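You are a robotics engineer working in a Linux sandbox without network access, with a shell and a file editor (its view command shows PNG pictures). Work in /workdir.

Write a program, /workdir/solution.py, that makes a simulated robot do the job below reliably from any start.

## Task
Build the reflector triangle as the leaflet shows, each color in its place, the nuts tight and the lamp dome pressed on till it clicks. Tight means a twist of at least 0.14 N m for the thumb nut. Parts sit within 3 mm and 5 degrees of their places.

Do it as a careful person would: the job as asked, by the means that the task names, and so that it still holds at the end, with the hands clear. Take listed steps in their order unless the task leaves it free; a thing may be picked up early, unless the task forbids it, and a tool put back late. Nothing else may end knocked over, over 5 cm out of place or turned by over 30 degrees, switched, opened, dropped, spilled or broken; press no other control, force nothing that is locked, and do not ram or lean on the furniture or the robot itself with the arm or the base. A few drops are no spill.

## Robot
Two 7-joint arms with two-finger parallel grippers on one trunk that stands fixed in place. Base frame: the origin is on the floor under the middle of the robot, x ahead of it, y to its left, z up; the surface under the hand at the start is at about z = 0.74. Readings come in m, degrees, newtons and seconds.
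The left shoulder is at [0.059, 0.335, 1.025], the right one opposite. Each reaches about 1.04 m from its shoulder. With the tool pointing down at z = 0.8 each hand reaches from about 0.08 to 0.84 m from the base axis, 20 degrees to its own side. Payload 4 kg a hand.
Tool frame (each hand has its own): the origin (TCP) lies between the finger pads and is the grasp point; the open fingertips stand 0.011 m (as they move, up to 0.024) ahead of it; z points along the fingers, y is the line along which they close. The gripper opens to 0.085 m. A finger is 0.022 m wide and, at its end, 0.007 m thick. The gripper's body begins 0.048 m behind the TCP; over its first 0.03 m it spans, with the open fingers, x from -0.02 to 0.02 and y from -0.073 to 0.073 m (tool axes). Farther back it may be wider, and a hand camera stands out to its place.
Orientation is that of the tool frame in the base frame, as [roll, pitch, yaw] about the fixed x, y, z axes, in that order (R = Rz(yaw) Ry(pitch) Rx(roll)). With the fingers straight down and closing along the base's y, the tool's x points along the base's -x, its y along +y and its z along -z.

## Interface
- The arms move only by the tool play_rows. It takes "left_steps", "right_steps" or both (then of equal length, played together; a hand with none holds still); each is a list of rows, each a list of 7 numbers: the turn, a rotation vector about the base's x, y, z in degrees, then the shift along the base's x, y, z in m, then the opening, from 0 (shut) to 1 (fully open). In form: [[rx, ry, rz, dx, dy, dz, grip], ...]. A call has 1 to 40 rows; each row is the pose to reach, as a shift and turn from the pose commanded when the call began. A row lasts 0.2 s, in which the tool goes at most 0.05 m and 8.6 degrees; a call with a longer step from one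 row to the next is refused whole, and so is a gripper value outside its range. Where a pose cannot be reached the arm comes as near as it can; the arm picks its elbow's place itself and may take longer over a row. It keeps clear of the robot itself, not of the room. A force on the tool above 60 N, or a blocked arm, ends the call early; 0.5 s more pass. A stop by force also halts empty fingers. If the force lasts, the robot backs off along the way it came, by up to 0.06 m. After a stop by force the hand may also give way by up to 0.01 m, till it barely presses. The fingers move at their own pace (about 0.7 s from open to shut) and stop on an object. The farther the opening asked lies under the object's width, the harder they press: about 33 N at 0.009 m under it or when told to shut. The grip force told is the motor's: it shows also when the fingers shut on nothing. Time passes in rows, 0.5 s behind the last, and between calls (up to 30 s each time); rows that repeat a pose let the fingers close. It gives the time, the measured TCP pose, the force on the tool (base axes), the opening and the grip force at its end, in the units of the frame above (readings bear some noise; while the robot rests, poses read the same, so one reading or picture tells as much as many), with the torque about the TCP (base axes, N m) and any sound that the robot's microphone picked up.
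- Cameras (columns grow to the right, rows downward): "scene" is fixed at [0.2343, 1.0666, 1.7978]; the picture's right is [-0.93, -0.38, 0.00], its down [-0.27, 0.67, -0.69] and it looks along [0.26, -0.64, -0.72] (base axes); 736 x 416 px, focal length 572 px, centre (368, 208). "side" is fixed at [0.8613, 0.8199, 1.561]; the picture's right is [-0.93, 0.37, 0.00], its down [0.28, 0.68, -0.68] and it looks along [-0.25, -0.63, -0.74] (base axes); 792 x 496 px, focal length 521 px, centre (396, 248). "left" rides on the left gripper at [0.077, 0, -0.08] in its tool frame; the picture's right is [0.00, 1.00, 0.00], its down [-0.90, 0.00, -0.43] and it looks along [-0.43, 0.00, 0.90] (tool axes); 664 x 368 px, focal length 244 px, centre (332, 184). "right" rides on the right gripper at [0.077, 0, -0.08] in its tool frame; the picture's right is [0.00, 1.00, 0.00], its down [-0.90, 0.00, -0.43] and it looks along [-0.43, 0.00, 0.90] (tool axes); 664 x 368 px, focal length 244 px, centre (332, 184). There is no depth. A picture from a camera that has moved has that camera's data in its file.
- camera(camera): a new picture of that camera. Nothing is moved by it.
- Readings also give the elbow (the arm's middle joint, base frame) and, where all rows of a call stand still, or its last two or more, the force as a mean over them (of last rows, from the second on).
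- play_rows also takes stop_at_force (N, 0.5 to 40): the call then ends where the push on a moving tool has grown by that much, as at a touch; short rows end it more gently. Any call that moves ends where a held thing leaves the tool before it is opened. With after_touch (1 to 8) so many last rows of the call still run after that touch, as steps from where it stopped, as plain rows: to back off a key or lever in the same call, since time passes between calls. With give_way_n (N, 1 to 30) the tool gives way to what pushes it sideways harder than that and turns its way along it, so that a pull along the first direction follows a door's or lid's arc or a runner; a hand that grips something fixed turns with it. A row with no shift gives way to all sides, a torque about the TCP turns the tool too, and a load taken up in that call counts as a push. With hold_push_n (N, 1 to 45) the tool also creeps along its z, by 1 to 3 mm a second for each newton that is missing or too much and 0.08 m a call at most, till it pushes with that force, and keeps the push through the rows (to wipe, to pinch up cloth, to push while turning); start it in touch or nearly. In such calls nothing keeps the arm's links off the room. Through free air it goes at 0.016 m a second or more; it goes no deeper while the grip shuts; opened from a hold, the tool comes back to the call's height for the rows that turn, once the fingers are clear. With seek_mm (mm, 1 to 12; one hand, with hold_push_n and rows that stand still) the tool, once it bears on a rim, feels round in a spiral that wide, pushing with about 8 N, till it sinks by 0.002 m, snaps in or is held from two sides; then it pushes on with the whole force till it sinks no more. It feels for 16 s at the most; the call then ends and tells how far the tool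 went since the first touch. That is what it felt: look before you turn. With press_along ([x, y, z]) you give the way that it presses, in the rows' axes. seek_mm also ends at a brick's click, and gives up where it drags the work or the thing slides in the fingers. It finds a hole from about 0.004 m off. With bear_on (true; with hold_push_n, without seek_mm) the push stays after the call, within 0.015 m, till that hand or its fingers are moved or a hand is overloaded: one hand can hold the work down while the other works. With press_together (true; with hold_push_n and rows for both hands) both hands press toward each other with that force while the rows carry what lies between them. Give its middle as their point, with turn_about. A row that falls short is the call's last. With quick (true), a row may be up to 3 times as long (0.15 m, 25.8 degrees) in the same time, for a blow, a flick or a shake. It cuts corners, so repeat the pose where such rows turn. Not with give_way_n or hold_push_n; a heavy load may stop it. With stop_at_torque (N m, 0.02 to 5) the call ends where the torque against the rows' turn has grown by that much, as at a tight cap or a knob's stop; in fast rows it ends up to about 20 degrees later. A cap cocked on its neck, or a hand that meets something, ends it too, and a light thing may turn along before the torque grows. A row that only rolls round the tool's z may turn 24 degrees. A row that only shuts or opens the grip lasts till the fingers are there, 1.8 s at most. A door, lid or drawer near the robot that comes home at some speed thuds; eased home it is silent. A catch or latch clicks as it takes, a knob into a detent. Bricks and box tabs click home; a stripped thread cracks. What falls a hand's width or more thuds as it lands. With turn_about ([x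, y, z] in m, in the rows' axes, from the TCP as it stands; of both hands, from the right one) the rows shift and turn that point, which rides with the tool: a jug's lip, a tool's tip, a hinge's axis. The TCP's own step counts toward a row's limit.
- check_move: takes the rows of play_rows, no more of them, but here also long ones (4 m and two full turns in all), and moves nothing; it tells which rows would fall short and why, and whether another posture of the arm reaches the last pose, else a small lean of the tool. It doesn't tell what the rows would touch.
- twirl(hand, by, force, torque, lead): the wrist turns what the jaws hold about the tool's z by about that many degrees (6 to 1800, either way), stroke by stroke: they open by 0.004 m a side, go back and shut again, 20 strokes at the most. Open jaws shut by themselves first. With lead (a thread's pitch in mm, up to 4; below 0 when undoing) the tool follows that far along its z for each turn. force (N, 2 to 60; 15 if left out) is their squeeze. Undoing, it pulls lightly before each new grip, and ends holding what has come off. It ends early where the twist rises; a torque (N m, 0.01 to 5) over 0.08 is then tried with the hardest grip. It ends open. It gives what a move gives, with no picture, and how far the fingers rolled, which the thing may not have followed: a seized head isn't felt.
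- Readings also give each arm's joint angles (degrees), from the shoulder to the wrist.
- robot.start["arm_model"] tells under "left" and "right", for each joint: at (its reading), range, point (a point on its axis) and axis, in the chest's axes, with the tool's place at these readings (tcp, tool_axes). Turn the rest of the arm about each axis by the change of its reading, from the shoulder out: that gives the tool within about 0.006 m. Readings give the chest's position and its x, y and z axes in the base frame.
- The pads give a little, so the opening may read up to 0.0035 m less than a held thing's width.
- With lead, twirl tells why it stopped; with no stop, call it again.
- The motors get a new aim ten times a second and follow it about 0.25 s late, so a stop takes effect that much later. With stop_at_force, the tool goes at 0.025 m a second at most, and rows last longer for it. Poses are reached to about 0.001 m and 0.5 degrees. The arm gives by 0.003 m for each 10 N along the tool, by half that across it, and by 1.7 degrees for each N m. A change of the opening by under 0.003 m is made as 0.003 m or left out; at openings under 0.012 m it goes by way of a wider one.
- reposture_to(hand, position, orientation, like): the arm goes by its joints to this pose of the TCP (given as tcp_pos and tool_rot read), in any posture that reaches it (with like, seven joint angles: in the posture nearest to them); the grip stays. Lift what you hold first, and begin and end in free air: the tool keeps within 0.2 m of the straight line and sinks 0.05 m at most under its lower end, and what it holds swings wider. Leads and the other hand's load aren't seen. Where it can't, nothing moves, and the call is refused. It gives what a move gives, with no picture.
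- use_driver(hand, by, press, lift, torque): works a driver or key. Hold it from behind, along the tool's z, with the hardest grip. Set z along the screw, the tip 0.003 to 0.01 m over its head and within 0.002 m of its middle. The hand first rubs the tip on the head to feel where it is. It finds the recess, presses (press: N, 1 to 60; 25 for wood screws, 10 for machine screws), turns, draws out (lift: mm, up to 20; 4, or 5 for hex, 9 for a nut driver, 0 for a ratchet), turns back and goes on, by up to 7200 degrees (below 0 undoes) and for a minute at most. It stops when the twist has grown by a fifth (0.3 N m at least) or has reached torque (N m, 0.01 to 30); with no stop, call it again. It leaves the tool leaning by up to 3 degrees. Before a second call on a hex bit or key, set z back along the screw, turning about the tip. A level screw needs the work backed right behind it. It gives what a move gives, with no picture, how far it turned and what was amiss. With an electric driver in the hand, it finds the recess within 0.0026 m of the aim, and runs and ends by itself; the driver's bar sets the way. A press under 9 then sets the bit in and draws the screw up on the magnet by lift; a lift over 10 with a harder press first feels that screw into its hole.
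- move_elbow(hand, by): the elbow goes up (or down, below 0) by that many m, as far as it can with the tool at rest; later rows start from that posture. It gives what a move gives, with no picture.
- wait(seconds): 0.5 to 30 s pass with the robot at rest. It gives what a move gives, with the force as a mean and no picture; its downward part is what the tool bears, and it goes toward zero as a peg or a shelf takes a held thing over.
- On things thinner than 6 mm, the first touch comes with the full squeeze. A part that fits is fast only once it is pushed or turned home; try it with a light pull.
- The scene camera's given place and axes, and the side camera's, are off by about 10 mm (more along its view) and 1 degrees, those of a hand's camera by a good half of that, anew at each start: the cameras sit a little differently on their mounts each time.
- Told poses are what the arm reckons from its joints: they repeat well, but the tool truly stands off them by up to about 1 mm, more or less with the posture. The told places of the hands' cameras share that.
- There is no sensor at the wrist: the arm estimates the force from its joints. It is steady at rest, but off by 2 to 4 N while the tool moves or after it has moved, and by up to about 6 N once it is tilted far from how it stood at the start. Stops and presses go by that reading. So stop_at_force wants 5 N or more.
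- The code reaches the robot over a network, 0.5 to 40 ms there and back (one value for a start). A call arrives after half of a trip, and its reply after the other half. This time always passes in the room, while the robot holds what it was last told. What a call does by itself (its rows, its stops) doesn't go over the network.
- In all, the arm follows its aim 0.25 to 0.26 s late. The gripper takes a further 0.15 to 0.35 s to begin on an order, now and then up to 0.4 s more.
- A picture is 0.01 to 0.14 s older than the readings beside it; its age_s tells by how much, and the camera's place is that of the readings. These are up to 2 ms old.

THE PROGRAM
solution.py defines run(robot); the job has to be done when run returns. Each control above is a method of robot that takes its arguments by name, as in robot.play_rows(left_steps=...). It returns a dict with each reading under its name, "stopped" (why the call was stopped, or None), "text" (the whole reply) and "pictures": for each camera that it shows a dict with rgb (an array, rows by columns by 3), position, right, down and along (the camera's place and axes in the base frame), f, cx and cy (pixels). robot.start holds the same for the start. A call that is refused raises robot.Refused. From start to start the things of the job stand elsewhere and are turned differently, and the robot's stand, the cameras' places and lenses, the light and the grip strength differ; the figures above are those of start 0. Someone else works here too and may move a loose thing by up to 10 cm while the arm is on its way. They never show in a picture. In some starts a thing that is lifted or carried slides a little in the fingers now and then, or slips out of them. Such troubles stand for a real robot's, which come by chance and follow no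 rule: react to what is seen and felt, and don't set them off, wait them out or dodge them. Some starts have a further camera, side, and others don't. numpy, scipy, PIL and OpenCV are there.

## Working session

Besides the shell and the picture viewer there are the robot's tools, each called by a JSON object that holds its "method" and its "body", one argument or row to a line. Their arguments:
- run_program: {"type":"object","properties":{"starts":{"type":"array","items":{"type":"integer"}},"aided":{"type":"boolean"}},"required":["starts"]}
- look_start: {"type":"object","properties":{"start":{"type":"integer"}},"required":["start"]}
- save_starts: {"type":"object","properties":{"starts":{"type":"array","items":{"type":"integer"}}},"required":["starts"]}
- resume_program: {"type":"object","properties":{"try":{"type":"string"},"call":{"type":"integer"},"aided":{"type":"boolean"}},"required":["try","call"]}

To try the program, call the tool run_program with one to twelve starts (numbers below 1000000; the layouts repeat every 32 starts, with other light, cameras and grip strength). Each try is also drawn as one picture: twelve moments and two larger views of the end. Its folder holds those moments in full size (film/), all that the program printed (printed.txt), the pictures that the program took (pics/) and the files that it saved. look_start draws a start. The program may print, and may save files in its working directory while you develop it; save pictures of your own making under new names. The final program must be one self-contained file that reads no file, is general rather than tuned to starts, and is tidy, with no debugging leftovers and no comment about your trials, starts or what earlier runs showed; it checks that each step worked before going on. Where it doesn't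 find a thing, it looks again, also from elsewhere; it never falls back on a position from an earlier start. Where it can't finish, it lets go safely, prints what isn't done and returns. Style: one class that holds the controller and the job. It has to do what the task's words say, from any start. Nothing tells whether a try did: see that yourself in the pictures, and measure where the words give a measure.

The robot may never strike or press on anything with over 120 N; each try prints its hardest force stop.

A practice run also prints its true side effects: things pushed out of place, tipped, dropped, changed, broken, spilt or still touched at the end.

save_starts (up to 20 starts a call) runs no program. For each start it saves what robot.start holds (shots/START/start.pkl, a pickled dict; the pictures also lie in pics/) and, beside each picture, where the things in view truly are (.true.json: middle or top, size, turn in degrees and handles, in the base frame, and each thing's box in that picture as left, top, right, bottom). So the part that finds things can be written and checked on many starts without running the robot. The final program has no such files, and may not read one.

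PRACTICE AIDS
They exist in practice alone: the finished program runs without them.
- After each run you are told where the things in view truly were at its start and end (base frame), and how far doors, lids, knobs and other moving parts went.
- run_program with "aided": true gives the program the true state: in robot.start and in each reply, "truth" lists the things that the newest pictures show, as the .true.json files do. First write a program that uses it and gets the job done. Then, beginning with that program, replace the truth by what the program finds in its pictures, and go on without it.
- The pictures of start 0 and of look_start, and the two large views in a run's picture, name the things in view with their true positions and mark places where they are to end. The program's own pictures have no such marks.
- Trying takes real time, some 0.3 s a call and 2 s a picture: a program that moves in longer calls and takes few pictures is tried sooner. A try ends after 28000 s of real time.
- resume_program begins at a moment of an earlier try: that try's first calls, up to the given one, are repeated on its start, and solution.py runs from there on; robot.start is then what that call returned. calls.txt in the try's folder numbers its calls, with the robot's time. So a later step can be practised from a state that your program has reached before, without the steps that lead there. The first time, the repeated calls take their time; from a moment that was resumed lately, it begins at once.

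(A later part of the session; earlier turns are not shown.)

```bash
cd /workdir && cat src/d.py
```

```text
# ---------------------------------------------------------------- the controller and the job

SIDE = {"left": 1, "right": -1}
OTHER = {"left": "right", "right": "left"}
# Where on the pads a part may be held, the best first: along x, towards the tips, and the opening to spare (mm).
PAD_SPOTS = [(0, 0, 14), (0, 0, 7), (0, 3, 7), (5, 2, 10), (-5, 2, 10), (8.5, 3, 10), (-8.5, 3, 10), (0, 6, 7)]
STROKE, THREAD = 172, 2190
SURVEY = {"left": [(0.45, 0.5), (0.72, 0.48), (0.73, 0.15), (0.58, 0.0), (0.42, 0.1)],
          "right": [(0.58, -0.08), (0.76, -0.12), (0.72, -0.36), (0.55, -0.33), (0.4, -0.2)]}


class TriangleBuilder:
    """Drives both arms through the job, one hand at a time. A step that goes wrong raises RuntimeError;
    the robot then frees its hand, looks again and carries on from what it sees."""

    def __init__(self, robot):
        self.robot = robot
        self.now = robot.start
        chest, chest_axes = np.array(self.now["chest position"]), np.array(self.now["chest axes"])
        self.shoulder = {hand: chest + np.array([0.059, 0.335 * SIDE[hand], 0]) @ chest_axes for hand in SIDE}
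        self.hand = "left"
        self.opening = dict.fromkeys(SIDE, FULL_OPENING)
        self.mount, self.white, self.postured = {}, {}, set()
        self.plate = self.face = self.face_home = self.board = self.table = self.leaflet = None
        self.level = 0.754
        self.slots = make_slots()
        self.loose = []
        self.held = self.steadied = None
        self.clicked = self.upset = False
        self.failures = 0

    # ------------------------------------------------------------ moving

    def pose(self):
        axes = Rotation.from_euler("xyz", self.now[self.hand + "_tool_rot"], degrees=True).as_matrix()
        return np.array(self.now[self.hand + "_tcp_pos"]), axes

    def width(self):
        return self.now[self.hand + "_opening"]

    def wrist_twist(self, hand):
        return 180 - SIDE[hand] * self.now[hand + "_joint angles"][6]

    def twist(self, hand, position, axes, near=180.0):
        """The hand's turn about its own axis; 0 and 360, with the camera towards the shoulder, are its limits."""
        upright = swing(axes[:, 2], -UP) @ axes
        twist = bearing(-upright[:, 0]) - bearing(position - self.shoulder[hand])
        return near + (twist - near + 180) % 360 - 180

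    def reaches(self, hand, position, axes):
        """Whether the arm, with its elbow up, takes this pose with every joint well inside its range."""
        arm = position - WRIST * axes[:, 2] - self.shoulder[hand]
        length = norm(arm)
        if not 0.27 < norm(arm[:2]) <= length < 0.718 or SIDE[hand] * bearing(arm) < -68:
            return False
        along = (length ** 2 + FOREARM ** 2 - UPPER_ARM ** 2) / (2 * length * FOREARM)
        forearm = along * unit(arm) + np.sqrt(1 - along ** 2) * unit(np.cross(arm, np.cross(arm, UP)))
        twist = bearing(-forearm @ axes) % 360
        swivel = angle(unit(np.cross(forearm, axes[:, 2])), unit(np.cross(UP, arm)))
        return (norm(arm[:2]) - FOREARM * norm(forearm[:2]) > 0.07 and 18 < angle(forearm, axes[:, 2]) < 106
                and swivel < 105 and 22 < twist < 338 and abs(twist - self.twist(hand, position, axes)) < 90)

    def row(self, turned=(0, 0, 0), shift=(0, 0, 0)):
        return [*map(float, turned), *map(float, shift), float(self.opening[self.hand] / FULL_OPENING)]

    def note(self, reply):
        self.now = reply
        sounds = reply["text"].partition("heard:")[2]
        self.clicked |= "snap" in sounds or "click" in sounds

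    def wait(self):
        self.note(self.robot.wait(seconds=0.5))

    def play(self, rows, **options):
        """Plays the rows. Returns whether they ended at a force that was asked for."""
        self.note(self.robot.play_rows(**{self.hand + "_steps": rows}, **options))
        stopped = self.now["stopped"]
        if stopped and "asked" not in self.now["text"]:
            raise RuntimeError(f"the {self.hand} arm stopped: {stopped}")
        return bool(stopped)

    def go(self, *poses):
        """Moves through the poses in straight lines, turning the way round that the wrist allows."""
        def state(position, axes, near=180.0):
            yaw = self.twist(self.hand, position, axes, near) + bearing(position - self.shoulder[self.hand])
            return np.r_[position, turn_vector(swing(-UP, axes[:, 2])), yaw]

        states = [state(*self.pose(), self.wrist_twist(self.hand))]
        for pose in poses:
            change = state(*pose) - states[-1]
            count = int(max(norm(change[:3]) / (0.025 if self.held else 0.04), norm(change[3:]) / 7.5)) + 1
            states += list(np.linspace(states[-1], state(*pose), count + 1)[1:])
        path = [(s[:3], turn(s[3:6]) @ tool_axes(s[6])) for s in states]
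        for first in range(0, len(path) - 1, 22):
            position, axes = path[first]
            self.play([self.row(turn_vector(a @ axes.T), p - position) for p, a in path[first + 1:first + 23]])
        position, axes = self.pose()
        if norm(position - path[-1][0]) > 0.008 or norm(turn_vector(axes @ path[-1][1].T)) > 4:
            raise RuntimeError(f"the {self.hand} arm fell short of its aim")

    def shift(self, by, step=0.015, **options):
        count = min(int(norm(by) / step) + 1, 40)
        return self.play([self.row(shift=by * (i + 1) / count) for i in range(count)], **options)

    def creep(self, by, force=7):
        """A slow shift. Returns whether it ended early at a touch."""
        return self.shift(by, 0.003, stop_at_force=force)

    def steer(self, point, aim, within):
        """Brings a point that rides with the tool over its aim, making up for the joints' friction."""
        for _ in range(4):
            position, axes = self.pose()
            miss = aim - position - axes @ point
            if norm(miss[:2]) < within and abs(miss[2]) < MM or self.creep(miss, 8):
                return

    def roll(self, degrees):
        count = int(abs(degrees) / 23.6) + 1
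        self.play([self.row(UP * degrees * (i + 1) / count) for i in range(count)])

    def grip(self, opening):
        self.opening[self.hand] = min(opening, FULL_OPENING)
        self.play([self.row()])

    def release(self):
        """Opens a little and backs away."""
        if self.held and self.held.kind == "face":
            self.face = self.in_hand()
            self.face.origin[2] = min(self.face.origin[2], self.level + 0.025)
        self.held = None
        self.grip(self.width() + 0.008)
        self.shift(-0.02 * self.pose()[1][:, 2])
        self.rise()

    def clear_height(self, axes=None):
        """The height of the TCP from which the hand and what it holds pass over everything."""
        leaning = norm((self.pose()[1] if axes is None else axes)[:2, 2])
        hanging = norm(self.held.origin) + 0.004 * (self.held.kind == "face") if self.held else 0.025
        return self.level + 0.04 + 0.025 * leaning ** 3 + hanging

    def rise(self):
        missing = self.clear_height() - self.pose()[0][2]
        if missing > 0.004:
            self.shift(UP * missing)

    def travel(self, position, axes):
        """Goes to a pose by a way that is over the parts and clear of the leaflet."""
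        self.rise()
        start, over = self.pose(), at_height(position, max(position[2], self.clear_height(axes)))
        way = []
        if self.leaflet is not None and norm(start[0] - over) + norm(start[1][:, 0] - axes[:, 0]) / 10 > 0.03:
            for p, a in (start, (over, axes)):
                limit = self.leaflet[0] + (p[2] - self.leaflet[2]) * LEAFLET_SLOPE[0] - 0.08
                way += [(np.r_[limit, p[1:]], a)] if p[0] > limit else []
        self.go(*way, (over, axes), (position, axes))

    def park(self):
        self.mend_posture()
        self.travel(self.shoulder[self.hand] + [0.38, 0.16 * SIDE[self.hand], -0.08], tool_axes(100.0 * SIDE[self.hand]))

    def mend_posture(self):
        """Takes an arm that has wound itself up, or has not worked yet, to the posture with its elbow up."""
        joints = np.array(self.now[self.hand + "_joint angles"])
        if self.hand in self.postured:
            if min(joints[[1, 5]]) > 0 and max(abs(joints[[0, 2, 4]])) < 120:
                return
            self.shift(UP * 0.1)
        self.postured.add(self.hand)
        self.note(self.robot.reposture_to(hand=self.hand, position=(self.shoulder[self.hand] + [0.42, 0, 0]).tolist(),
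                                          orientation=[180, 0, -100 * SIDE[self.hand]],
                                          like=[0, 20, 0, 90, 0, 70, 100]))

    def use(self, hand):
        if hand != self.hand:
            self.park()
            self.hand = hand
        self.mend_posture()

    # ------------------------------------------------------------ what lies where

    def is_covered(self):
        return any(slot.filled for slot in self.slots if slot.kind == "face")

    def place(self, slot):
        return thing(slot.kind, self.plate.origin + self.plate.axes @ slot.offset, self.plate.axes)

    def fitted(self):
        return [self.place(slot) for slot in self.slots if slot.filled]

    def plates(self):
        return [self.plate] + ([self.face] if self.face else [])

    def in_hand(self):
        position, axes = self.pose()
        return thing(self.held.kind, position + axes @ self.held.origin, axes @ self.held.axes)

    def hold(self, body):
        position, axes = self.pose()
        self.held = thing(body.kind, (body.origin - position) @ axes, axes.T @ body.axes)

    def ground(self, points):
        """The height of the table, board, plate or leaflet under each point."""
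        on_board = ((points >= self.board[0]) & (points <= self.board[1]))[..., :2].all(-1)
        heights = [self.board[0, 2] - BOARD_THICKNESS * ~on_board,
                   (beyond(self.plate, points) < 0) * (self.level + (FACE_HEIGHT if self.is_covered() else MM))]
        if self.face:
            over = dot(points - self.face.origin, self.face.axes[:, 2])
            heights.append((beyond(self.face, points) < 0) * (points[..., 2] - over))
        behind = points - self.leaflet
        rise = np.minimum((behind[..., 0] + 0.002) * LEAFLET_SLOPE[2] / LEAFLET_SLOPE[0], 0.26)
        return np.max(heights + [(abs(behind[..., 1]) < LEAFLET_HALF[1]) * (self.leaflet[2] + rise)], axis=0)

    def obstacles(self, but=None):
        """Points on the edges of everything that a hand has to keep off."""
        bodies = self.plates() + self.fitted() + [part for part in self.loose if part.score > 0.35 and part is not but]
        corners = box_corners(self.board[None])[0, [0, 2, 6, 4, 0]]
        edges = [np.linspace(a, b, int(norm(b - a) / 0.004)) for a, b in [*zip(corners, corners[1:]), *(self.board[1] + RAILS)]]
        edges += [self.leaflet + side * LEAFLET_HALF + np.linspace(0 * UP, 0.3 * LEAFLET_SLOPE, 70) for side in (-1, 1)]
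        return np.vstack([surface(body) for body in bodies] + edges)

    def room(self, position, axes, opening, points):
        """The least distance from the hand to the points; 0 if it would touch them or the ground."""
        boxes = hand_boxes(opening)
        corners = position + box_corners(boxes) @ axes.T
        if (corners[..., 2] - self.ground(corners)).min() < MM:
            return 0.0
        local = (points[norm(points - position - 0.08 * -axes[:, 2]) < 0.16] - position) @ axes
        gaps = abs(local[:, None] - boxes.mean(1)) - np.ptp(boxes, axis=1) / 2
        return norm(np.maximum(gaps, 0)).min(initial=0.1)

    # ------------------------------------------------------------ looking

    def look(self):
        self.wait()
        picture = self.robot.camera(camera=self.hand)["pictures"][self.hand]
        view = make_view(picture, self.mount.get(self.hand, np.zeros(7)))
        position, axes = self.pose()
        for corners in box_corners(gripper_boxes(self.width())):
            hide(view, position + corners @ axes.T)
        if self.hand not in self.white:
            self.white[self.hand] = table_white(view)
        add_evidence(view, self.white[self.hand])
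        return view

    def look_at(self, point, offset, like):
        """Takes a picture with the point at this offset in the tool frame, from the free and reachable
        orientation that is nearest to `like`."""
        outward = heading(bearing(point - self.shoulder[self.hand]) - 90)
        options = [like] + [turn(lean * outward) @ tool_axes(yaw) for yaw in range(0, 360, 15) for lean in range(0, 50, 7)]
        points = None if self.board is None else self.obstacles()
        for axes in sorted(options, key=lambda axes: -np.trace(axes @ like.T)):
            position = point - axes @ offset
            if (position[2] > point[2] + 0.05 and self.reaches(self.hand, position, axes)
                    and (points is None or self.room(position - 0.015 * UP, axes, FULL_OPENING, points) > 0.004)):
                self.travel(position, axes)
                return self.look()
        raise RuntimeError(f"the {self.hand} camera cannot get to {point.round(2)}")

    def look_down(self, x, y, distance=0.3):
        point = np.array([x, y, self.level])
        twist = np.clip(self.wrist_twist(self.hand), 30, 330) if distance < 0.25 else 30 * SIDE[self.hand]
        return self.look_at(point, CAMERA + distance * unit(np.array([-0.2, 0, 1])),
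                            tool_axes(bearing(point - self.shoulder[self.hand]) + twist))

    def calibrate(self, hand):
        """Finds the back plate and, from views all round it, how the hand's camera sits on its mount."""
        self.use(hand)
        x, y = ((0.58, 0.2), (0.55, 0.0), (0.55, 0.35))[self.failures % 3]
        view = self.look_down(x, y - 0.15 * (hand == "right"), 0.34)
        plate = fit([view], search_plate([view], "back", self.level), (20, 20, 20, 2, 2, 5), (8, 4, 2))
        if plate.support < 0.5:
            raise RuntimeError(f"the {hand} camera does not see the back plate")
        plate = thing("back", plate.origin, turn(UP * bearing(plate.axes[:, 0])))
        outward = bearing(plate.origin - self.shoulder[hand])
        views = [view] + [self.look_at(plate.origin, [0.035, sideways, 0.13], tool_axes(outward + twist * SIDE[hand], lean))
                          for twist, lean, sideways in ((40, 25, 0.0), (90, 0, 0.04), (140, -30, -0.04),
                                                        (200, 0, 0.0), (230, -35, 0.04), (290, 15, -0.04))]
        mount, plate, agreement = calibrate_mount(views, plate)
        if agreement < 0.5:
            raise RuntimeError(f"the {hand} camera's views of the back plate disagree")
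        self.mount[hand], self.plate, self.level = mount, plate, plate.origin[2]

    def track_plate(self, view, wide=False):
        """Finds the back plate, or the face plate on it, afresh. Returns whether it was found."""
        kind, lift = ("fitted face", FACE_HEIGHT) if self.is_covered() else ("back", 0.0)
        guess = thing(kind, at_height(self.plate.origin, self.level + lift), turn(UP * bearing(self.plate.axes[:, 0])))
        if wide:
            guess = fit([view], search_plate([view], kind, self.level + lift), (8, 8, 1, 0, 0, 4), (8, 4))
            thirds = round(bearing(self.plate.axes[:, 0] @ guess.axes) / 120)
            guess.axes = guess.axes @ turn(UP * 120 * thirds)
        view = SimpleNamespace(**{**vars(view), "free": view.free.copy()})
        for part in self.fitted() + ([self.in_hand()] if self.held else []):
            if part.kind in PARTS:
                hide(view, surface(part))
        found = fit([view], guess, (4, 4, 0.6, 0.2, 0.2, 2), (9, 4, 2, 1.5))
        if found.support > 0.5:
            self.plate = thing("back", found.origin - lift * found.axes[:, 2], found.axes)
        return found.support > 0.5

    def follow_plate(self, view):
        if not self.track_plate(view):
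            raise RuntimeError("the triangle is not where it was")
        return view

    def find_plate(self):
        for distance, wide in ((0.22, False), (0.36, True)):
            view = self.look_down(*self.plate.origin[:2], distance)
            if self.track_plate(view, wide):
                return view
        raise RuntimeError("the back plate is not to be seen")

    def update(self, view):
        """Brings the list of loose parts in line with a picture. Their scores say how sure each one is."""
        def allowed(points):
            behind = (points[..., 0] > self.leaflet[0]) & (abs(points[..., 1] - self.leaflet[1]) < LEAFLET_HALF[1])
            return ~behind & ((points > [0.25, self.table[0], 0]) & (points < [0.92, self.table[1], 2])).all(-1)

        found = detect(view, self.ground, allowed)
        self.loose = [part for part in self.loose if norm(part.origin - view.position) > 0.25
                      or not in_sight(view, surface(part)).all() or any(overlap(part, other) for other in found)]
        wanted = {slot.kind for slot in self.slots if not slot.filled}
        known = self.fitted() + ([self.in_hand()] if self.held else [])
        for part in found:
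            if part.kind in ("white", "nut") and beyond(self.plate, middle(part)) < 0:
                part.score -= 0.2  # Empty seats look much like these.
            if self.face and beyond(self.face, middle(part)) < 0:
                part.score -= 0.4  # So do the face plate's holes and collar.
            rivals = [other for other in self.loose if overlap(part, other)]
            if (part.kind in wanted and part.score > 0.15
                    and all(other.score < part.score + (0.2 if other.kind == part.kind else 0.05) for other in rivals)
                    and all(norm(middle(part) - middle(body)) > 0.012 for body in known if body.kind in PARTS)):
                part.score = max(other.score for other in rivals + [part] if other.kind == part.kind)
                self.loose = [other for other in self.loose if not overlap(part, other)] + [part]

    def survey(self):
        """Looks over the whole table; after a failure, from other places than before."""
        views = []
        aside = 0.04 * heading(100.0 * self.failures)[:2] * (self.failures > 0)
        for hand in (self.hand, OTHER[self.hand]):
            self.use(hand)
            self.opening[hand] = FULL_OPENING
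            views += [self.look_down(*(spot + aside)) for spot in SURVEY[hand]]
        if not self.is_covered():
            face = fit(views, search_plate(views, "face", self.level + 0.006), (6, 6, 6, 4, 4, 4), (6, 3, 2, 1.5))
            self.face = face if face.support > 0.3 else self.face
            if not self.face:
                raise RuntimeError("the face plate is not to be seen")
            self.face_home = self.face_home or self.face
        if self.board is None:
            self.board = find_board(views, self.plate)
            self.table, self.leaflet = find_table(views, self.board), find_leaflet(views, self.board)
        for view in views:
            self.update(view)
```

```bash
cd /workdir && cat src/e.py
```

```text
    # ------------------------------------------------------------ choosing how to hold a part

    def best_pose(self, hand, frame, lean, offset, opening, points, twist):
        """Of the tool poses round a frame's axis that have its origin at `offset`, the one with most room and
        the least turn from this twist of the wrist. None if there is none."""
        options = []
        for yaw in range(0, 360, 10):
            axes = frame.axes @ tool_axes(yaw, lean)
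            position = frame.origin - axes @ offset
            room = self.reaches(hand, position, axes) and self.room(position, axes, opening, points)
            if room > 0.7 * MM:
                merit = (60 * min(room / MM, 6) - abs(self.twist(hand, position, axes) - twist)
                         - 300 * axes[2, 2] - 600 * abs(axes[2, 1]))
                options.append((merit, (position, axes)))
        return max(options, key=lambda option: option[0])[1] if options else None

    def plan(self, part, slots):
        """A grasp of the part and, if that hand can bring it there as it holds it, a slot and the pose at it.
        A part that lies on its side or top is taken so that putting it down turns it as far as can be."""
        shape, points, fallback = PARTS[part.kind], self.obstacles(part), None
        if tilt(part) < 65:
            choices = [[0, -10, -20, 10, 20, -35, 35], [-45, 45, -55, -65, -75]]
        else:
            choices = sorted(([side * (tilt(part) - less)] for less in (45, 38, 25, 0) for side in (-1, 1)),
                             key=lambda leans: abs(leans[0] - np.clip(leans[0], *LEAN_LIMITS)) // 5)
        for leans, (aside, higher, spare) in product(choices, MM * np.array(PAD_SPOTS)):
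            for hand, lean in product((self.hand, OTHER[self.hand]), leans):
                direct = abs(lean) <= 20 and abs(aside) < 0.006
                opening = (shape.width if direct else max(shape.width, 2 * shape.radius)) + spare
                spot = [aside, 0, PADS + higher + direct * 0.008 * abs(heading(lean)[1])]
                offset = spot - shape.hold * tool_axes(0, lean)[2]
                pose = self.best_pose(hand, part, lean, offset, opening, points, self.wrist_twist(hand))
                if not pose:
                    continue
                grasp = SimpleNamespace(hand=hand, pose=pose, opening=opening, slot=None, end=None)
                fallback = fallback or grasp
                for slot in slots if direct else ():
                    end = self.best_pose(hand, self.place(slot), lean, offset, shape.width + 0.008, points,
                                         self.twist(hand, *pose))
                    if end:
                        grasp.slot, grasp.end = slot, end
                        return grasp
            if fallback:
                return fallback
        raise RuntimeError(f"there is no room to grasp the {part.kind} part")

    # ------------------------------------------------------------ picking up and putting down

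    def nearest_hand(self, point):
        distance = {hand: norm((point - self.shoulder[hand])[:2]) for hand in SIDE}
        return "left" if distance["left"] < max(0.79, distance["right"]) else "right"

    def choose(self, kind, count):
        """The part of this kind to take next: a sure one, first any that lies on the back plate."""
        def likeliest():
            return sorted((part for part in self.loose if part.kind == kind), key=lambda part: -part.score)[:count]

        if not likeliest() or self.failures % 3 == 2 and likeliest()[0].score < 0.5:
            self.survey()
        parts = sorted(likeliest(), key=lambda part: (part.score < 0.3, beyond(self.plate, part.origin) > 0.02,
                                                      self.nearest_hand(part.origin) != self.hand))
        if not parts:
            raise RuntimeError(f"no {kind} part is to be seen")
        return parts[self.failures // 2 % len(parts)]

    def inspect(self, part):
        """Looks at a loose part from two sides. Returns the pictures, and the part as it really lies."""
        self.use(self.nearest_hand(part.origin))
        self.opening[self.hand] = 0.07
        twist = np.clip(self.wrist_twist(self.hand), 60, 300) + 50 * (self.failures % 3 - 1) * (self.failures > 1)
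        like = tool_axes(bearing(part.origin - self.shoulder[self.hand]) + twist)
        inward = np.sign(dot(like[:, 1], part.origin - self.shoulder[self.hand]))
        self.forget(part)
        views = [self.look_at(middle(part), [0.03, 0.06 * inward, 0.1], like)]
        self.update(views[0])
        near = [other for other in self.loose if other.kind == part.kind and norm(middle(other) - middle(part)) < 0.04]
        part = max(near, key=lambda other: other.score, default=part)
        views.append(self.look_at(middle(part), [0.01, -0.025 * inward, 0.085], self.pose()[1]))
        return views, self.confirm(views, part)

    def forget(self, part):
        self.loose = [other for other in self.loose if other is not part]

    def confirm(self, views, part):
        self.forget(part)
        found = measure(views, part, self.ground)
        scores = [score([view], found) for view in views]
        if found.score + found.support < 0.92 or scores[-1] < 0.15 or np.ptp(scores) > 0.55:
            raise RuntimeError(f"the {part.kind} part is not where it was seen")
        if any(norm(body.origin - found.origin) < 0.008 for body in self.fitted() if body.kind == found.kind):
            raise RuntimeError(f"that {part.kind} part is fitted already")
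        self.loose = [other for other in self.loose if not overlap(found, other)] + [found]
        return found

    def pick_up(self, part, slots):
        """Takes a loose part. Returns the grasp that it is held with."""
        views, part = self.inspect(part)
        for _ in range(3):
            grasp, planned = self.plan(part, slots), part
            position, axes = grasp.pose
            self.use(grasp.hand)
            self.opening[self.hand] = grasp.opening
            self.travel(position - 0.03 * axes[:, 2], axes)
            views.append(self.look())
            part = self.confirm(views, part)
            moved = middle(part) - middle(planned)
            if norm(moved) < 0.002 and angle(part.axes[:, 2], planned.axes[:, 2]) < 6:
                break
        else:
            raise RuntimeError(f"it is not clear how the {part.kind} part lies")
        shape = PARTS[part.kind]
        self.close_on(part, (position + moved, axes), grasp.opening, shape.width, shape.width if grasp.slot else 2 * shape.radius)
        return grasp

    def close_on(self, body, pose, opening, *widths):
        """From just over a body: goes to the pose, grips, checks the width between the pads and lifts."""
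        position, axes = pose
        if norm(turn_vector(self.pose()[1] @ axes.T)) > 1.5 or opening != self.opening[self.hand]:
            self.opening[self.hand] = opening
            self.go((position - 0.03 * axes[:, 2], axes))
        self.shift(position - self.pose()[0], 0.005, stop_at_force=10)
        if norm(position - self.pose()[0]) > 0.004:
            raise RuntimeError(f"the fingers met something on their way to the {body.kind} part")
        self.grip(0.0)
        if not min(widths) - 0.003 < self.width() < max(widths) + 0.003:
            raise RuntimeError(f"the fingers did not close on the {body.kind} part")
        self.forget(body)
        self.hold(body)
        self.held.origin[1] = 0.0
        self.held.axes = swing(self.held.axes[:, 2], unit(self.held.axes[:, 2] * [1, 0, 1])) @ self.held.axes
        self.rise()

    def put_down(self):
        """Sets the held part on a clear spot near the left hand, as upright as the wrist allows. One that
        cannot be turned far enough to right itself is left upside down, with room for a better grasp."""
        def fall(lean):
            up = tool_axes(0, lean)[2]
            return max((surface(self.held) @ up).min() - (box_corners(hand_boxes(opening)) @ up).min() + 0.0015, 0)

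        kind, axis, opening = self.held.kind, self.held.axes[:, 2], self.width() + 0.026
        gripped = bearing(-axis[[2, 0]])
        lean = np.clip(gripped, *LEAN_LIMITS)
        enough = 0.05 if abs(gripped) < 40 else 0.07
        if abs(gripped - lean) > 68:
            lean, enough = np.clip(gripped - 180 * np.sign(gripped), *LEAN_LIMITS), 0.11
        while fall(lean) > 0.012:
            lean *= 0.98
        axis = tool_axes(0, lean) @ axis
        height = axis[2] * PARTS[kind].height / 2 - lowest(kind, axis) + fall(lean)
        points = self.obstacles()
        spots = grid(np.arange(self.board[0, 0] - 0.08, self.board[1, 0], 0.015),
                     np.arange(self.board[0, 1], self.board[1, 1], 0.015), [self.level]).reshape(-1, 3)
        spots[:, 2] = self.ground(spots)
        space = cKDTree(points[:, :2]).query(spots[:, :2])[0]
        cost = norm(spots - self.pose()[0]) + norm(spots - self.plate.origin)
        cost += 0.3 * (spots[:, 2] < self.board[0, 2]) - 8 * np.minimum(space, enough)
        usable = (space > 0.04) & (abs(norm((spots - self.shoulder["left"])[:, :2]) - 0.55) < 0.2)
        for spot in spots[usable][np.argsort(cost[usable])]:
            pose = self.best_pose(self.hand, thing(kind, spot + UP * height), lean, middle(self.held), opening,
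                                  points, self.wrist_twist(self.hand))
            if pose:
                self.travel(pose[0] + 0.012 * UP, pose[1])
                self.creep(-UP * (0.012 if fall(lean) else 0.016))
                part = self.in_hand()
                part.score, self.held = 1.0, None
                self.loose.append(part)
                self.grip(opening - 0.008)
                return self.release()
        raise RuntimeError(f"there is no room to put the {kind} part down")

    # ------------------------------------------------------------ fitting

    def line_up_part(self):
        """Sees, in one picture, how the held part sits in the fingers and where the plate is."""
        view, expected = self.look(), self.in_hand()
        options = []
        for slide in (0, -3, 4, 8):
            guess = thing(expected.kind, expected.origin + self.pose()[1][:, 2] * slide * MM, expected.axes)
            found = fit([view], guess, (1.2, 1.2, 3, 4, 4, 4) if slide else (1.5, 1.5, 1.5, 1.5, 1.5, 1.5), (3, 2, 1.5, 1.5))
            doubt = bool(slide) * (0.25 if found.kind == "dome" else 0.12)  # One can see through the dome's edge.
            options.append((found.support + 0.5 * score([view], found) - doubt, found))
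        found = max(options, key=lambda option: option[0])[1]
        if found.support < 0.4 or tilt(found) > 7:
            raise RuntimeError(f"the {found.kind} part has slid in the fingers")
        self.hold(found)
        self.follow_plate(view)

    def feel_in(self, slot, tries):
        """Lowers the held part and returns whether it went into its slot. Where it lands on the rim, the next
        try goes to the spot that is then the likeliest; the hand camera is least sure along its line of sight."""
        place = self.place(slot).origin + MM * UP
        offsets = grid(np.arange(-4, 4.1, 0.25) * MM, np.arange(-4, 4.1, 0.25) * MM, [0.0])[:, :, 0]
        axes = self.pose()[1]
        belief = (1 + (offsets @ axes[:, 0] / 0.0017) ** 2 + (offsets @ axes[:, 1] / 0.0012) ** 2) ** -3
        rims = []
        for _ in range(tries):
            best = ndimage.gaussian_filter(belief, 2.5 * slot.play / MM).argmax()
            height = max(rims + [slot.depth]) + 0.002
            if rims:
                self.shift(UP * (height - rims[-1]))
            self.steer(self.held.origin, place + offsets.reshape(-1, 3)[best] + UP * height, 0.4 * slot.play)
            for force in (6, 8, 10):
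                self.creep(-UP * (height + 0.005), force)
                before, reached = height, self.in_hand().origin - place
                height = reached[2]
                if height < max(0.002, np.median(rims or [0]) - slot.depth + MM):
                    return True
                if abs(height - slot.depth) < 0.0012 or before - height < 0.0005 or slot.kind == "dome":
                    break
            if abs(height - slot.depth) > (0.0025 if len(rims) > 2 else 0.006) and slot.kind != "face":
                break
            belief *= 1 - 0.9 * np.exp(-(norm((offsets - reached)[..., :2]) / slot.play) ** 4)
            rims.append(height)
        return False

    def insert(self, slot, line_up):
        """Puts the held part in its slot and lets go. It may slide in the fingers on the way down, so it is
        lined up afresh before any longer search."""
        for tries in (2, 10):
            line_up()
            if self.feel_in(slot, tries):
                return self.release()
            self.rise()
        raise RuntimeError(f"the {slot.kind} part does not go in")

    def is_seated(self, view, slot):
        found = fit([view], self.place(slot), (2, 2, 0.3, 0, 0, 0))
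        return norm(found.origin - self.place(slot).origin) < 0.003 and score([view], found) > 0.1

    def fit_part(self, kind):
        slots = [slot for slot in self.slots if slot.kind == kind and not slot.filled]
        part = self.choose(kind, len(slots))
        slots.sort(key=lambda slot: norm(self.place(slot).origin - self.shoulder[self.nearest_hand(part.origin)]))
        grasp = self.pick_up(part, slots)
        if not grasp.slot:
            return self.put_down()
        self.travel(at_height(grasp.end[0], self.clear_height()), grasp.end[1])
        self.insert(grasp.slot, self.line_up_part)
        view = self.follow_plate(self.look())
        if not self.is_seated(view, grasp.slot):
            raise RuntimeError(f"the {kind} part does not sit in its place")
        grasp.slot.filled = True

    def find_face(self, axes):
        """Measures the loose face plate from above. Returns the pose that grips its collar so that the tool
        has about these axes once the plate lies on the studs."""
        for offset, slack in (([0.04, 0, 0.17], 15), ([0.0, 0, 0.075], 3)):
            view = self.look_at(self.face.origin, offset, axes if slack > 3 else pose[1])
            guesses = [self.face] + [search_plate([view], "face", self.level + lift) for lift in (0.006, 0.025)]
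            found = max((fit([view], guess, (slack, slack, slack, 4, 4, 4), (8, 5, 3, 2, 1.5)) for guess in guesses),
                        key=lambda face: face.support)
            if found.support < 0.5:
                self.survey()
                raise RuntimeError("the face plate is not where it was seen")
            self.face = found
            grips = [found.axes @ turn(UP * third) @ self.plate.axes.T @ axes for third in (0, 120, 240)]
            poses = [(found.origin + found.axes[:, 2] * (COLLAR.hold + PADS), grip) for grip in grips]
            pose = min(poses, key=lambda pose: abs(self.twist(self.hand, *pose) - 180))
        return pose

    def face_is_in_the_way(self):
        return bool(self.face) and beyond(self.plate, surface(self.face)).min() < -0.015

    def line_up_face(self):
        found = fit([self.look()], self.in_hand(), (3, 3, 3, 3, 3, 3), (10, 5, 3, 2, 1.5))
        if found.support < 0.5 or tilt(found) > 8:
            raise RuntimeError("the face plate has slid in the fingers")
        self.hold(found)
        aim = self.plate.axes @ turn(UP * 120 * round(bearing(found.axes[:, 0] @ self.plate.axes) / 120))
        self.go((self.pose()[0], aim @ self.held.axes.T))

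    def check_seats(self, axes):
        """Makes sure that every part is still in its seat, before the face plate covers them."""
        view = self.follow_plate(self.look_at(self.plate.origin, [-0.02, 0, 0.22], axes))
        for slot in self.slots:
            if slot.filled and in_sight(view, surface(self.place(slot))).all():
                slot.filled = score([view], self.place(slot)) > 0
        if not all(slot.filled for slot in self.slots[:len(SEATS) + 1]):
            raise RuntimeError("a part has left its seat")
        self.travel(at_height(self.plate.origin, self.clear_height()), axes)
        self.follow_plate(self.look())

    def fit_face(self, slot):
        """Lays the face plate over the studs. If it has fallen on the triangle, it is taken off first."""
        self.use("left")
        self.opening["left"] = FULL_OPENING
        axes = tool_axes(bearing(self.plate.origin - self.shoulder["left"]) + 180)
        fallen = self.face_is_in_the_way()
        if not fallen:
            self.check_seats(axes)
        pose = self.find_face(axes)
        self.close_on(self.face, pose, 0.06, COLLAR.width)
        if fallen:
            return self.put_face_back()
        self.travel(at_height(self.plate.origin, self.clear_height()), axes)
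        self.insert(slot, self.line_up_face)
        slot.filled, self.face = True, None

    def put_face_back(self):
        home, face = self.face_home, self.in_hand()
        yaw = (bearing(home.axes[:, 0]) - bearing(face.axes[:, 0]) + 60) % 120 - 60
        axes = turn(UP * yaw) @ swing(face.axes[:, 2], UP) @ self.pose()[1]
        self.travel(at_height(home.origin - axes @ self.held.origin, self.clear_height()), axes)
        self.creep(-UP * 0.05)
        self.release()

    # ------------------------------------------------------------ fastening

    def steady(self):
        """Leaves the right hand pressing on the nearest corner, so that the nuts cannot turn the triangle."""
        self.use("right")
        self.find_plate()
        corner = min((part for part in self.fitted() if part.kind == "white"),
                     key=lambda part: norm(part.origin - self.shoulder["right"]))
        self.steadied = bearing(corner.origin - self.plate.origin) % 360
        axes = tool_axes(self.steadied + 196, 40)
        self.opening["right"] = 0.008
        position = corner.origin + UP * PARTS["white"].height - axes @ [0.011, 0, fingertip(0.008)]
        self.travel(position + 0.012 * UP, axes)
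        if not self.creep(-UP * 0.02):
            raise RuntimeError("the right hand did not meet the triangle's corner")
        self.play([self.row()] * 5, hold_push_n=18, press_along=[0, 0, -1], bear_on=True)
        self.hand = "left"

    def stop_steadying(self):
        if self.steadied is not None:
            if self.hand == "left":
                self.use("right")
            self.steadied = None
            self.use("left")

    def stroke(self, degrees):
        """Grips the nut, turns it, lets go and turns back. Returns the twist that letting go took off the wrist;
        unlike the reading itself, this difference is free of the joints' friction."""
        self.grip(0.0)
        if abs(self.width() - PARTS["nut"].width) > 0.003:
            raise RuntimeError("there is no nut between the fingers")
        self.roll(-degrees)
        loaded = self.now["left_torque"][2]
        self.grip(0.028)
        twist = loaded - self.now["left_torque"][2]
        self.roll(degrees)
        return twist

    def tighten(self, slot):
        """Runs a nut down the whole thread, with the camera turned away from the steadying hand. Then short
        strokes go on until the nut has clearly withstood the hardest grip."""
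        if self.steadied is None:
            self.steady()
        yaw = min(bearing(self.place(slot).origin - self.shoulder["left"]) + 348, self.steadied + STROKE - 100)
        self.opening["left"] = 0.028
        self.travel(at_height(self.place(slot).origin, self.clear_height()), tool_axes(yaw))
        view = self.follow_plate(self.look())
        stud = self.place(slot).origin
        if max(score([view], thing("nut", stud - UP * down)) for down in (0, 0.003, 0.006)) < 0.1:
            slot.filled, slot.turned = False, 0
            raise RuntimeError("a nut has left its stud")
        twists = []
        while len(twists) < 8:
            self.steer(0 * UP, at_height(stud, self.level + 0.0435), 0.8 * MM)
            degrees = np.clip(THREAD - slot.turned, 22, STROKE)
            twist = self.stroke(degrees)
            slot.turned += degrees
            if slot.turned > THREAD:
                twists.append(twist)
            slot.fast = len(twists) > 1 and np.mean(twists) > 0.03 + 0.14 / np.sqrt(len(twists))
            if slot.fast:
                return self.rise()
        raise RuntimeError("a nut does not get tight")

    def press_dome(self, slot):
        """Pushes straight down on the dome's top with shut fingers, harder and harder until it clicks.
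        A dome that rides high on the collar is not forced, but left to be fitted again."""
        self.use("left")
        top = thing("dome", self.place(slot).origin + UP * PARTS["dome"].height)
        pose = self.best_pose("left", top, 0, UP * (fingertip(0.006) + 0.012), 0.006, self.obstacles(), self.wrist_twist("left"))
        if not pose:
            raise RuntimeError("the dome is out of reach")
        self.shift(UP * max(pose[0][2] - self.pose()[0][2], 0))
        self.grip(0.0)
        self.travel(*pose)
        rest = np.array(self.now["left_ft_force"])
        self.creep(-UP * 0.02)
        for _ in range(18):
            push = self.now["left_ft_force"] - rest
            high = self.pose()[0][2] - pose[0][2] + 0.012
            if self.clicked or push[2] > (12 if high > 0.0025 else 50):
                break
            self.shift(at_height(0.12 * MM * push, -0.003), 0.002)
        self.shift(UP * (0.032 - high))
        if high > 0.0025 and not self.clicked:
            dome = thing("dome", self.place(slot).origin + UP * high)
            dome.score, slot.filled = 1.0, False
            self.loose.append(dome)
        slot.fast = self.clicked and self.is_seated(self.find_plate(), slot)
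        if not slot.fast:
            raise RuntimeError("the dome has not clicked home")

    # ------------------------------------------------------------ the whole job

    def let_go(self):
        """Frees the working hand. What it still holds is put down, if need be just where it is."""
        self.wait()
        if self.held and self.width() > 0.008:
            try:
                return self.put_face_back() if self.held.kind == "face" else self.put_down()
            except (RuntimeError, self.robot.Refused):
                self.creep(-UP * 0.08)
        self.release()

    def recover(self):
        spot = self.pose()[0]
        self.let_go()
        self.mend_posture()
        self.stop_steadying()
        self.upset = False
        if self.board is not None and not self.face_is_in_the_way():
            self.opening[self.hand] = FULL_OPENING
            self.update(self.look_down(*spot[:2], 0.2))
            self.update(self.find_plate())

    def next_step(self):
        """Does the next thing that the job needs. Returns False once there is none."""
        empty = [slot for slot in self.slots if not slot.filled]
        slack = [slot for slot in self.slots if not slot.fast]
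        if len(self.mount) < 2:
            self.calibrate("left" if "right" in self.mount else "right")
        elif self.board is None:
            self.survey()
        elif empty and empty[0].kind == "face":
            self.fit_face(empty[0])
        elif empty and empty[0].kind != "dome":
            self.fit_part(empty[0].kind)
        elif slack and slack[0].kind == "nut":
            self.tighten(slack[0])
        elif empty:
            self.stop_steadying()
            self.clicked = False
            self.fit_part("dome")
        elif slack:
            self.press_dome(slack[0])
        return bool(empty or slack)

    def build(self):
        for _ in range(120):
            try:
                if self.upset:
                    self.recover()
                if self.failures >= 12 or not self.next_step():
                    break
                self.failures = 0
            except (RuntimeError, self.robot.Refused) as trouble:
                print(f"Looking again: {trouble}.")
                self.failures += 1
                self.upset = True
        self.finish()

    def finish(self):
        """Takes the hands clear and tells what is not done."""
        for step in ([self.let_go] if self.upset else []) + [self.stop_steadying, self.park]:
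            try:
                step()
            except (RuntimeError, self.robot.Refused) as trouble:
                print(f"While clearing the hands: {trouble}.")
        undone = [f"{slot.kind} ({'not fast' if slot.filled else 'not fitted'})"
                  for slot in self.slots if not (slot.filled and slot.fast)]
        print("Not done: " + ", ".join(undone) + "." if undone else "The reflector triangle is built.")


def run(robot):
    TriangleBuilder(robot).build()
```

```bash
cd /workdir && cat src/dev.py tmp/hook2.py tmp/cases.py tools/off.py tools/build.py; cat tmp/u9.py; ls runs | tail -20
```

```text
def run(robot):
    import sys,time,pickle,traceback,base64,zlib
    out=sys.stdout;sys.stdout=open('log.txt','w',buffering=1)
    np.set_printoptions(precision=4,suppress=True,linewidth=200)
    rec=[];snaps=[];t0=time.time();G=globals();troubles=[]
    def mm(v):return (np.array(v)*1000).round(1).tolist()
    def ds(p):return f'{p.kind}{p.origin.round(4).tolist()} t{tilt(p):.1f} sc{p.score:.2f} su{p.support:.2f}'
    of=G['fit']
    def lfit(views,body,slack,reaches=(3,2,1.5)):
        r=of(views,body,slack,reaches);c=sys._getframe(1).f_code.co_name
        if c=='line_up_part':rec[views[-1].n].setdefault('fits',[]).append(('check_hold',vars(body).copy(),vars(r).copy()))
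        elif c!='measure':
            print(f'    fit[{c}] #{views[-1].n}',ds(r),'moved',mm(r.origin-body.origin),f'yaw {bearing(r.axes[:,0]):.2f}' if r.kind in PLATES else f'score {score(views,r):.2f} tool {mm((r.origin-body.origin)@b.pose()[1])}')
            rec[views[-1].n].setdefault('fits',[]).append((c,vars(body).copy(),vars(r).copy()))
        return r
    G['fit']=lfit
    om=G['measure']
    def lmeasure(views,part,ground):
        r=om(views,part,ground);print(f'    measure #{views[-1].n}',ds(r),'moved',mm(r.origin-part.origin),[round(float(score([v],r)),2) for v in views])
        rec[views[-1].n].setdefault('fits',[]).append(('measure',vars(part).copy(),vars(r).copy()));return r
    G['measure']=lmeasure
    class D(TriangleBuilder):
        def look(s):
            v=super().look();v.n=len(rec);h=s.hand
            tag='/'.join(f.name for f in traceback.extract_stack()[-5:-1] if f.name not in('look_at','look_down','<listcomp>','next_step','build','run'))
            rec.append(dict(tag=tag,hand=h,told=v.told,centre=v.centre,pose=s.pose(),opening=s.width(),clock=s.now['clock'],held=s.held and vars(s.held).copy()))
            print(f'  look #{v.n}',tag,h,s.now['clock'],s.pose()[0],'q',np.round(s.now[h+'_joint angles']).astype(int).tolist());return v
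        def note(s,r):
            super().note(r);t=r['text']
            if 'heard' in t:print('    HEARD',t.partition('heard')[2].split('\n')[0],r['clock'])
            if 'out of reach' in t or (r['stopped'] and 'as much as was' not in t):print('    TEXT',repr(r['stopped']),t[:300].replace('\n',' | '),s.pose()[0],r[s.hand+'_joint angles'])
        def creep(s,by,force=7):
            r=super().creep(by,force);f=sys._getframe(1)
            if f.f_code.co_name=='feel_in':print('    probe',f.f_locals['slot'].kind,force,r,'at',mm(s.in_hand().origin-f.f_locals['place']),'tool',mm(((s.in_hand().origin-f.f_locals['place'])*[1,1,0])@s.pose()[1])[:2],'w',s.width(),s.now[s.hand+'_ft_force'])
            elif r:print('    touch in',f.f_code.co_name,s.pose()[0],s.now[s.hand+'_ft_force'])
            return r
        def shift(s,by,step=0.015,**o):
            r=super().shift(by,step,**o)
            if sys._getframe(1).f_code.co_name=='press_dome':print('    press',s.pose()[0],s.now['left_ft_force'])
            return r
        def plan(s,part,slots):
            g=super().plan(part,slots);print('    plan',g.hand,'lean %.0f twist %.0f'%(angle(-g.pose[1][:,2],part.axes[:,2]),s.twist(g.hand,*g.pose)),'open',round(g.opening,4),'h',mm((g.pose[0]-part.origin)[2]),g.slot and (mm(g.slot.offset),round(s.twist(g.hand,*g.end))));return g
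        def line_up_part(s):
            a=s.held
            try:super().line_up_part()
            finally:print(f'    CHECK #{len(rec)-1}',a.kind,'tool',mm(s.held.origin-a.origin),f't{tilt(s.in_hand()):.1f}','su',[round(float(f[2]['support']),2) for f in rec[-1].get('fits',[]) if f[0]=='check_hold'])
        def hold(s,body):
            super().hold(body);print('    hold',mm(s.held.origin),'w',s.width(),s.now[s.hand+'_grip_force'])
        def stroke(s,d):
            r=super().stroke(d);print('    stroke',d,round(r,3),s.now['clock']);return r
        def calibrate(s,h):
            super().calibrate(h);print('CAL',h,s.mount[h],ds(s.plate))
        def survey(s):
            super().survey();print('SURVEY',s.board.round(3).tolist(),s.leaflet,s.table)
            for p in sorted(s.loose,key=lambda p:(p.kind,-p.score)):print('    ',ds(p))
        def recover(s):
            print('RECOVER',s.now['clock'])
            try:super().recover()
            except (RuntimeError,robot.Refused) as e:troubles.append(f"{s.now['clock']:.0f}s R:{e}"[:90]);raise
        def next_step(s):
            empty=[x.kind for x in s.slots if not x.filled]
            print('STEP',s.now['clock'],f'real {time.time()-t0:.0f}',empty[:1],len(empty),'loose',' '.join(sorted(f'{p.kind[0]}{p.score*10:.0f}' for p in s.loose)))
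            snaps.append((s.now['clock'],pickle.dumps({k:v for k,v in vars(s).items() if k not in('robot','now') and not callable(v)})));save()
            if empty[:1]==[STOP] or len(troubles)>MAXT or time.time()-t0>CAP or len(snaps)>90:return False
            try:return super().next_step()
            except (RuntimeError,robot.Refused) as e:troubles.append(f"{s.now['clock']:.0f}s {e}"[:90]);raise
    def save():pickle.dump(dict(rec=rec,mount=b.mount,white=b.white,snaps=snaps),open('rec.pkl','wb'))
    b=D(robot)
    if STATE:vars(b).update(pickle.loads(zlib.decompress(base64.b64decode(STATE))))
    try:
        if HOOK:HOOK(b)
        b.build()
    except Exception: traceback.print_exc(file=sys.stdout);traceback.print_exc(file=out)
    save();print('filled',sum(x.filled for x in b.slots),'fast',sum(x.fast for x in b.slots)-14,'clock',b.now['clock'],f'real {time.time()-t0:.0f}',troubles,file=out)
def HOOK(b):
    import sys
    rng=np.random.default_rng(int(abs(b.now['left_tcp_pos'][0])*1e4+b.now['pictures']['scene']['rgb'].sum()%9973))
    left=dict(white=2,red=1,yellow=2,flasher=1,face=1,nut=4,dome=2)
    op=b.play
    def play(rows,**o):
        f=sys._getframe
        if b.held and f(1).f_code.co_name=='go' and f(3).f_code.co_name in('fit_part','fit_face') and left[b.held.kind] and rng.random()<(0.75 if b.held.kind in('white','red','yellow','nut') else 1):
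            left[b.held.kind]-=1;k=max(int(len(rows)*rng.uniform(0.25,1.1))-3,0);k=min(k,len(rows)-1)
            print('    TEXT DROP',b.held.kind,k,len(rows))
            rows=rows[:k]+[r[:6]+[(b.width()+0.02)/0.085] for r in rows[k:k+4]]
            try:op(rows,**o)
            except RuntimeError:pass
            try:b.grip(b.width()+0.02)
            except RuntimeError:pass
            b.grip(0.0);raise RuntimeError('DROP '+b.held.kind)
        return op(rows,**o)
    b.play=play
    def tighten(slot):slot.fast=True
    b.tighten=tighten
CASES=[('33','white',(.578,-.067,.758)),('35','red',(.492,.109,.758)),('38','red',(.537,-.007,.758)),('49','white',(.58,.077,.763)),('55','yellow',(.615,.133,.773)),('64','yellow',(.666,.236,.769)),('65','yellow',(.554,.053,.769)),('65','yellow',(.559,.102,.765)),('70','red',(.576,.218,.763)),('70','red',(.608,.082,.758))]
import pickle,glob,time,sys,os,json
exec(''.join(open('/workdir/src/'+n+'.py').read() for n in 'abc' if os.path.exists('/workdir/src/'+n+'.py')))
np.set_printoptions(precision=4,suppress=True,linewidth=200)
def views(d,tags=None,hand=None,ev=True,idx=None):
    D=pickle.load(open(d+'/rec.pkl','rb'));out=[]
    for i,r in enumerate(D['rec']):
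        if (tags and r['tag'] not in tags) or (hand and r['hand']!=hand) or (idx is not None and i not in idx):continue
        v=SimpleNamespace(**r);v.i=i;v.rgb=np.float32(v.rgb);remount(v,D['mount'][v.hand]);v.white=D['white'][v.hand]
        if ev:add_evidence(v,v.white)
        else:v.image=v.rgb/np.float32(v.white)
        out.append(v)
    return out,D
def bgr(v,gam=0.8): return (255*np.clip(v.rgb/v.white.max()/1.45,0,1)**gam).astype(np.uint8)[...,::-1].copy()
def crop(v,c,half,size,gam=0.7):
    sc=size/2/half;c=np.array(c);X,Y=np.meshgrid(np.arange(size)/sc-half+c[0],np.arange(size)/sc-half+c[1])
    return sample(bgr(v,gam),np.stack([X,Y],-1),cv2.INTER_CUBIC),(lambda uv:((uv-c+half)*sc))
def dots(im,uv,col=(0,255,0),r=0.8):
    for p in uv:
        if abs(p).max()<9000:cv2.circle(im,(int(p[0]*16),int(p[1]*16)),int(r*16),col,-1,cv2.LINE_AA,4)
def show(v,b,size=200,txt='',draw=True):
    P,n=outline(v,b);uv=project(v,P);c=(uv.max(0)+uv.min(0))/2;im,m=crop(v,c,np.ptp(uv,axis=0).max()*0.68,size)
    if draw:dots(im,m(uv))
    cv2.putText(im,txt,(2,11),0,0.4,(255,255,0),1);return im
def sheet(ims,cols,f='/workdir/tmp/m.png'):
    ims=list(ims)+[ims[0]*0]*(-len(ims)%cols);cv2.imwrite(f,np.vstack([np.hstack(ims[i:i+cols]) for i in range(0,len(ims),cols)]))
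def classes(v):
    pal=np.array([(0,0,255),(0,128,255),(0,255,255),(0,255,0),(255,255,255),(140,140,140),(120,0,60)],np.uint8)
    e=v.evidence[8:];return pal[e.argmax(0)]*(e.max(0)>0)[...,None]
from PIL import Image
def rviews(d,idx=None,tag=None,ev=True):
    D=pickle.load(open(d+'/rec.pkl','rb'));out=[]
    F=sorted([f for f in glob.glob(d+'/pics/*.png') if not os.path.basename(f).startswith('000_')],key=lambda f:int(os.path.basename(f).split('_')[0]))
    F=F[len(F)-len(D['rec']):] if len(F)>len(D['rec']) else F
    for i,r in enumerate(D['rec']):
        if (idx is not None and i not in idx) or (tag and tag not in r['tag']) or i>=len(F):continue
        v=SimpleNamespace(**r);v.i=v.n=i;v.file=F[i];v.rgb=np.float32(Image.open(F[i]).convert('RGB'));remount(v,D['mount'].get(v.hand,np.zeros(7)));v.white=D['white'][v.hand]
        v.free=np.zeros(v.rgb.shape[:2],np.uint8);v.free[3:-3,3:-3]=1
        for c in box_corners(gripper_boxes(v.opening)):hide(v,v.pose[0]+c@v.pose[1].T)
        if ev:add_evidence(v,v.white)
        else:v.image=v.rgb/np.float32(v.white)
        v.fits=[(c,SimpleNamespace(**a),SimpleNamespace(**b)) for c,a,b in r.get('fits',[])]
        out.append(v)
    return out,D
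def state(D,clock):
    return SimpleNamespace(**pickle.loads(min(D['snaps'],key=lambda x:abs(x[0]-clock))[1]))
# usage: build.py final | build.py dev STOP [MAXT] [rundir clock] ; HOOK from env HOOK=file
import sys,pickle,base64,zlib,os
src=''.join(open(f'/workdir/src/{n}.py').read() for n in 'abcde')
if sys.argv[1]=='dev':
    st=None
    if len(sys.argv)>4:
        D=pickle.load(open(sys.argv[4]+'/rec.pkl','rb'));c,s=min(D['snaps'],key=lambda x:abs(x[0]-float(sys.argv[5])));st=base64.b64encode(zlib.compress(s))
        print(c,[l.strip() for l in open(sys.argv[4]+'/calls.txt') if abs(float(l.split()[1])-c)<0.3])
    src+=f'\nSTOP={sys.argv[2]!r};MAXT={sys.argv[3] if len(sys.argv)>3 else 8};STATE={st!r};CAP={os.environ.get("CAP",4200)};HOOK=None\n'+(open(os.environ['HOOK']).read() if 'HOOK' in os.environ else '')+open('/workdir/src/dev.py').read()
open('/workdir/solution.py','w').write(src);compile(src,'s','exec')
exec(open('/workdir/tools/off.py').read());exec(open('tmp/cases.py').read())
ims=[]
for d,k,c in CASES:
    d='runs/023_start'+d;n=len(pickle.load(open(d+'/rec.pkl','rb'))['rec']);V,D=rviews(d,range(n-13,n),ev=False);c=np.array(c)
    V=sorted([v for v in V if in_sight(v,c[None]).all()],key=lambda v:norm(v.position-c))
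    for v in (V[0],V[min(2,len(V)-1)]):
        im,m=crop(v,project(v,c[None])[0],0.04*244/norm(v.position-c),190);cv2.putText(im,f'{d[-2:]} {k} #{v.i} {norm(v.position-c):.2f}',(2,11),0,0.4,(255,255,0),1);ims.append(im)
sheet(ims,8)
021_start103
021_start81
021_start98
021_start99
022_start100
022_start133
022_start135
022_start137
022_start138
022_start144
022_start158
022_start81
023_start33
023_start35
023_start38
023_start49
023_start55
023_start64
023_start65
023_start70
```

```bash
cd /workdir && python3 tmp/u9.py
```

```text
(no output)
```

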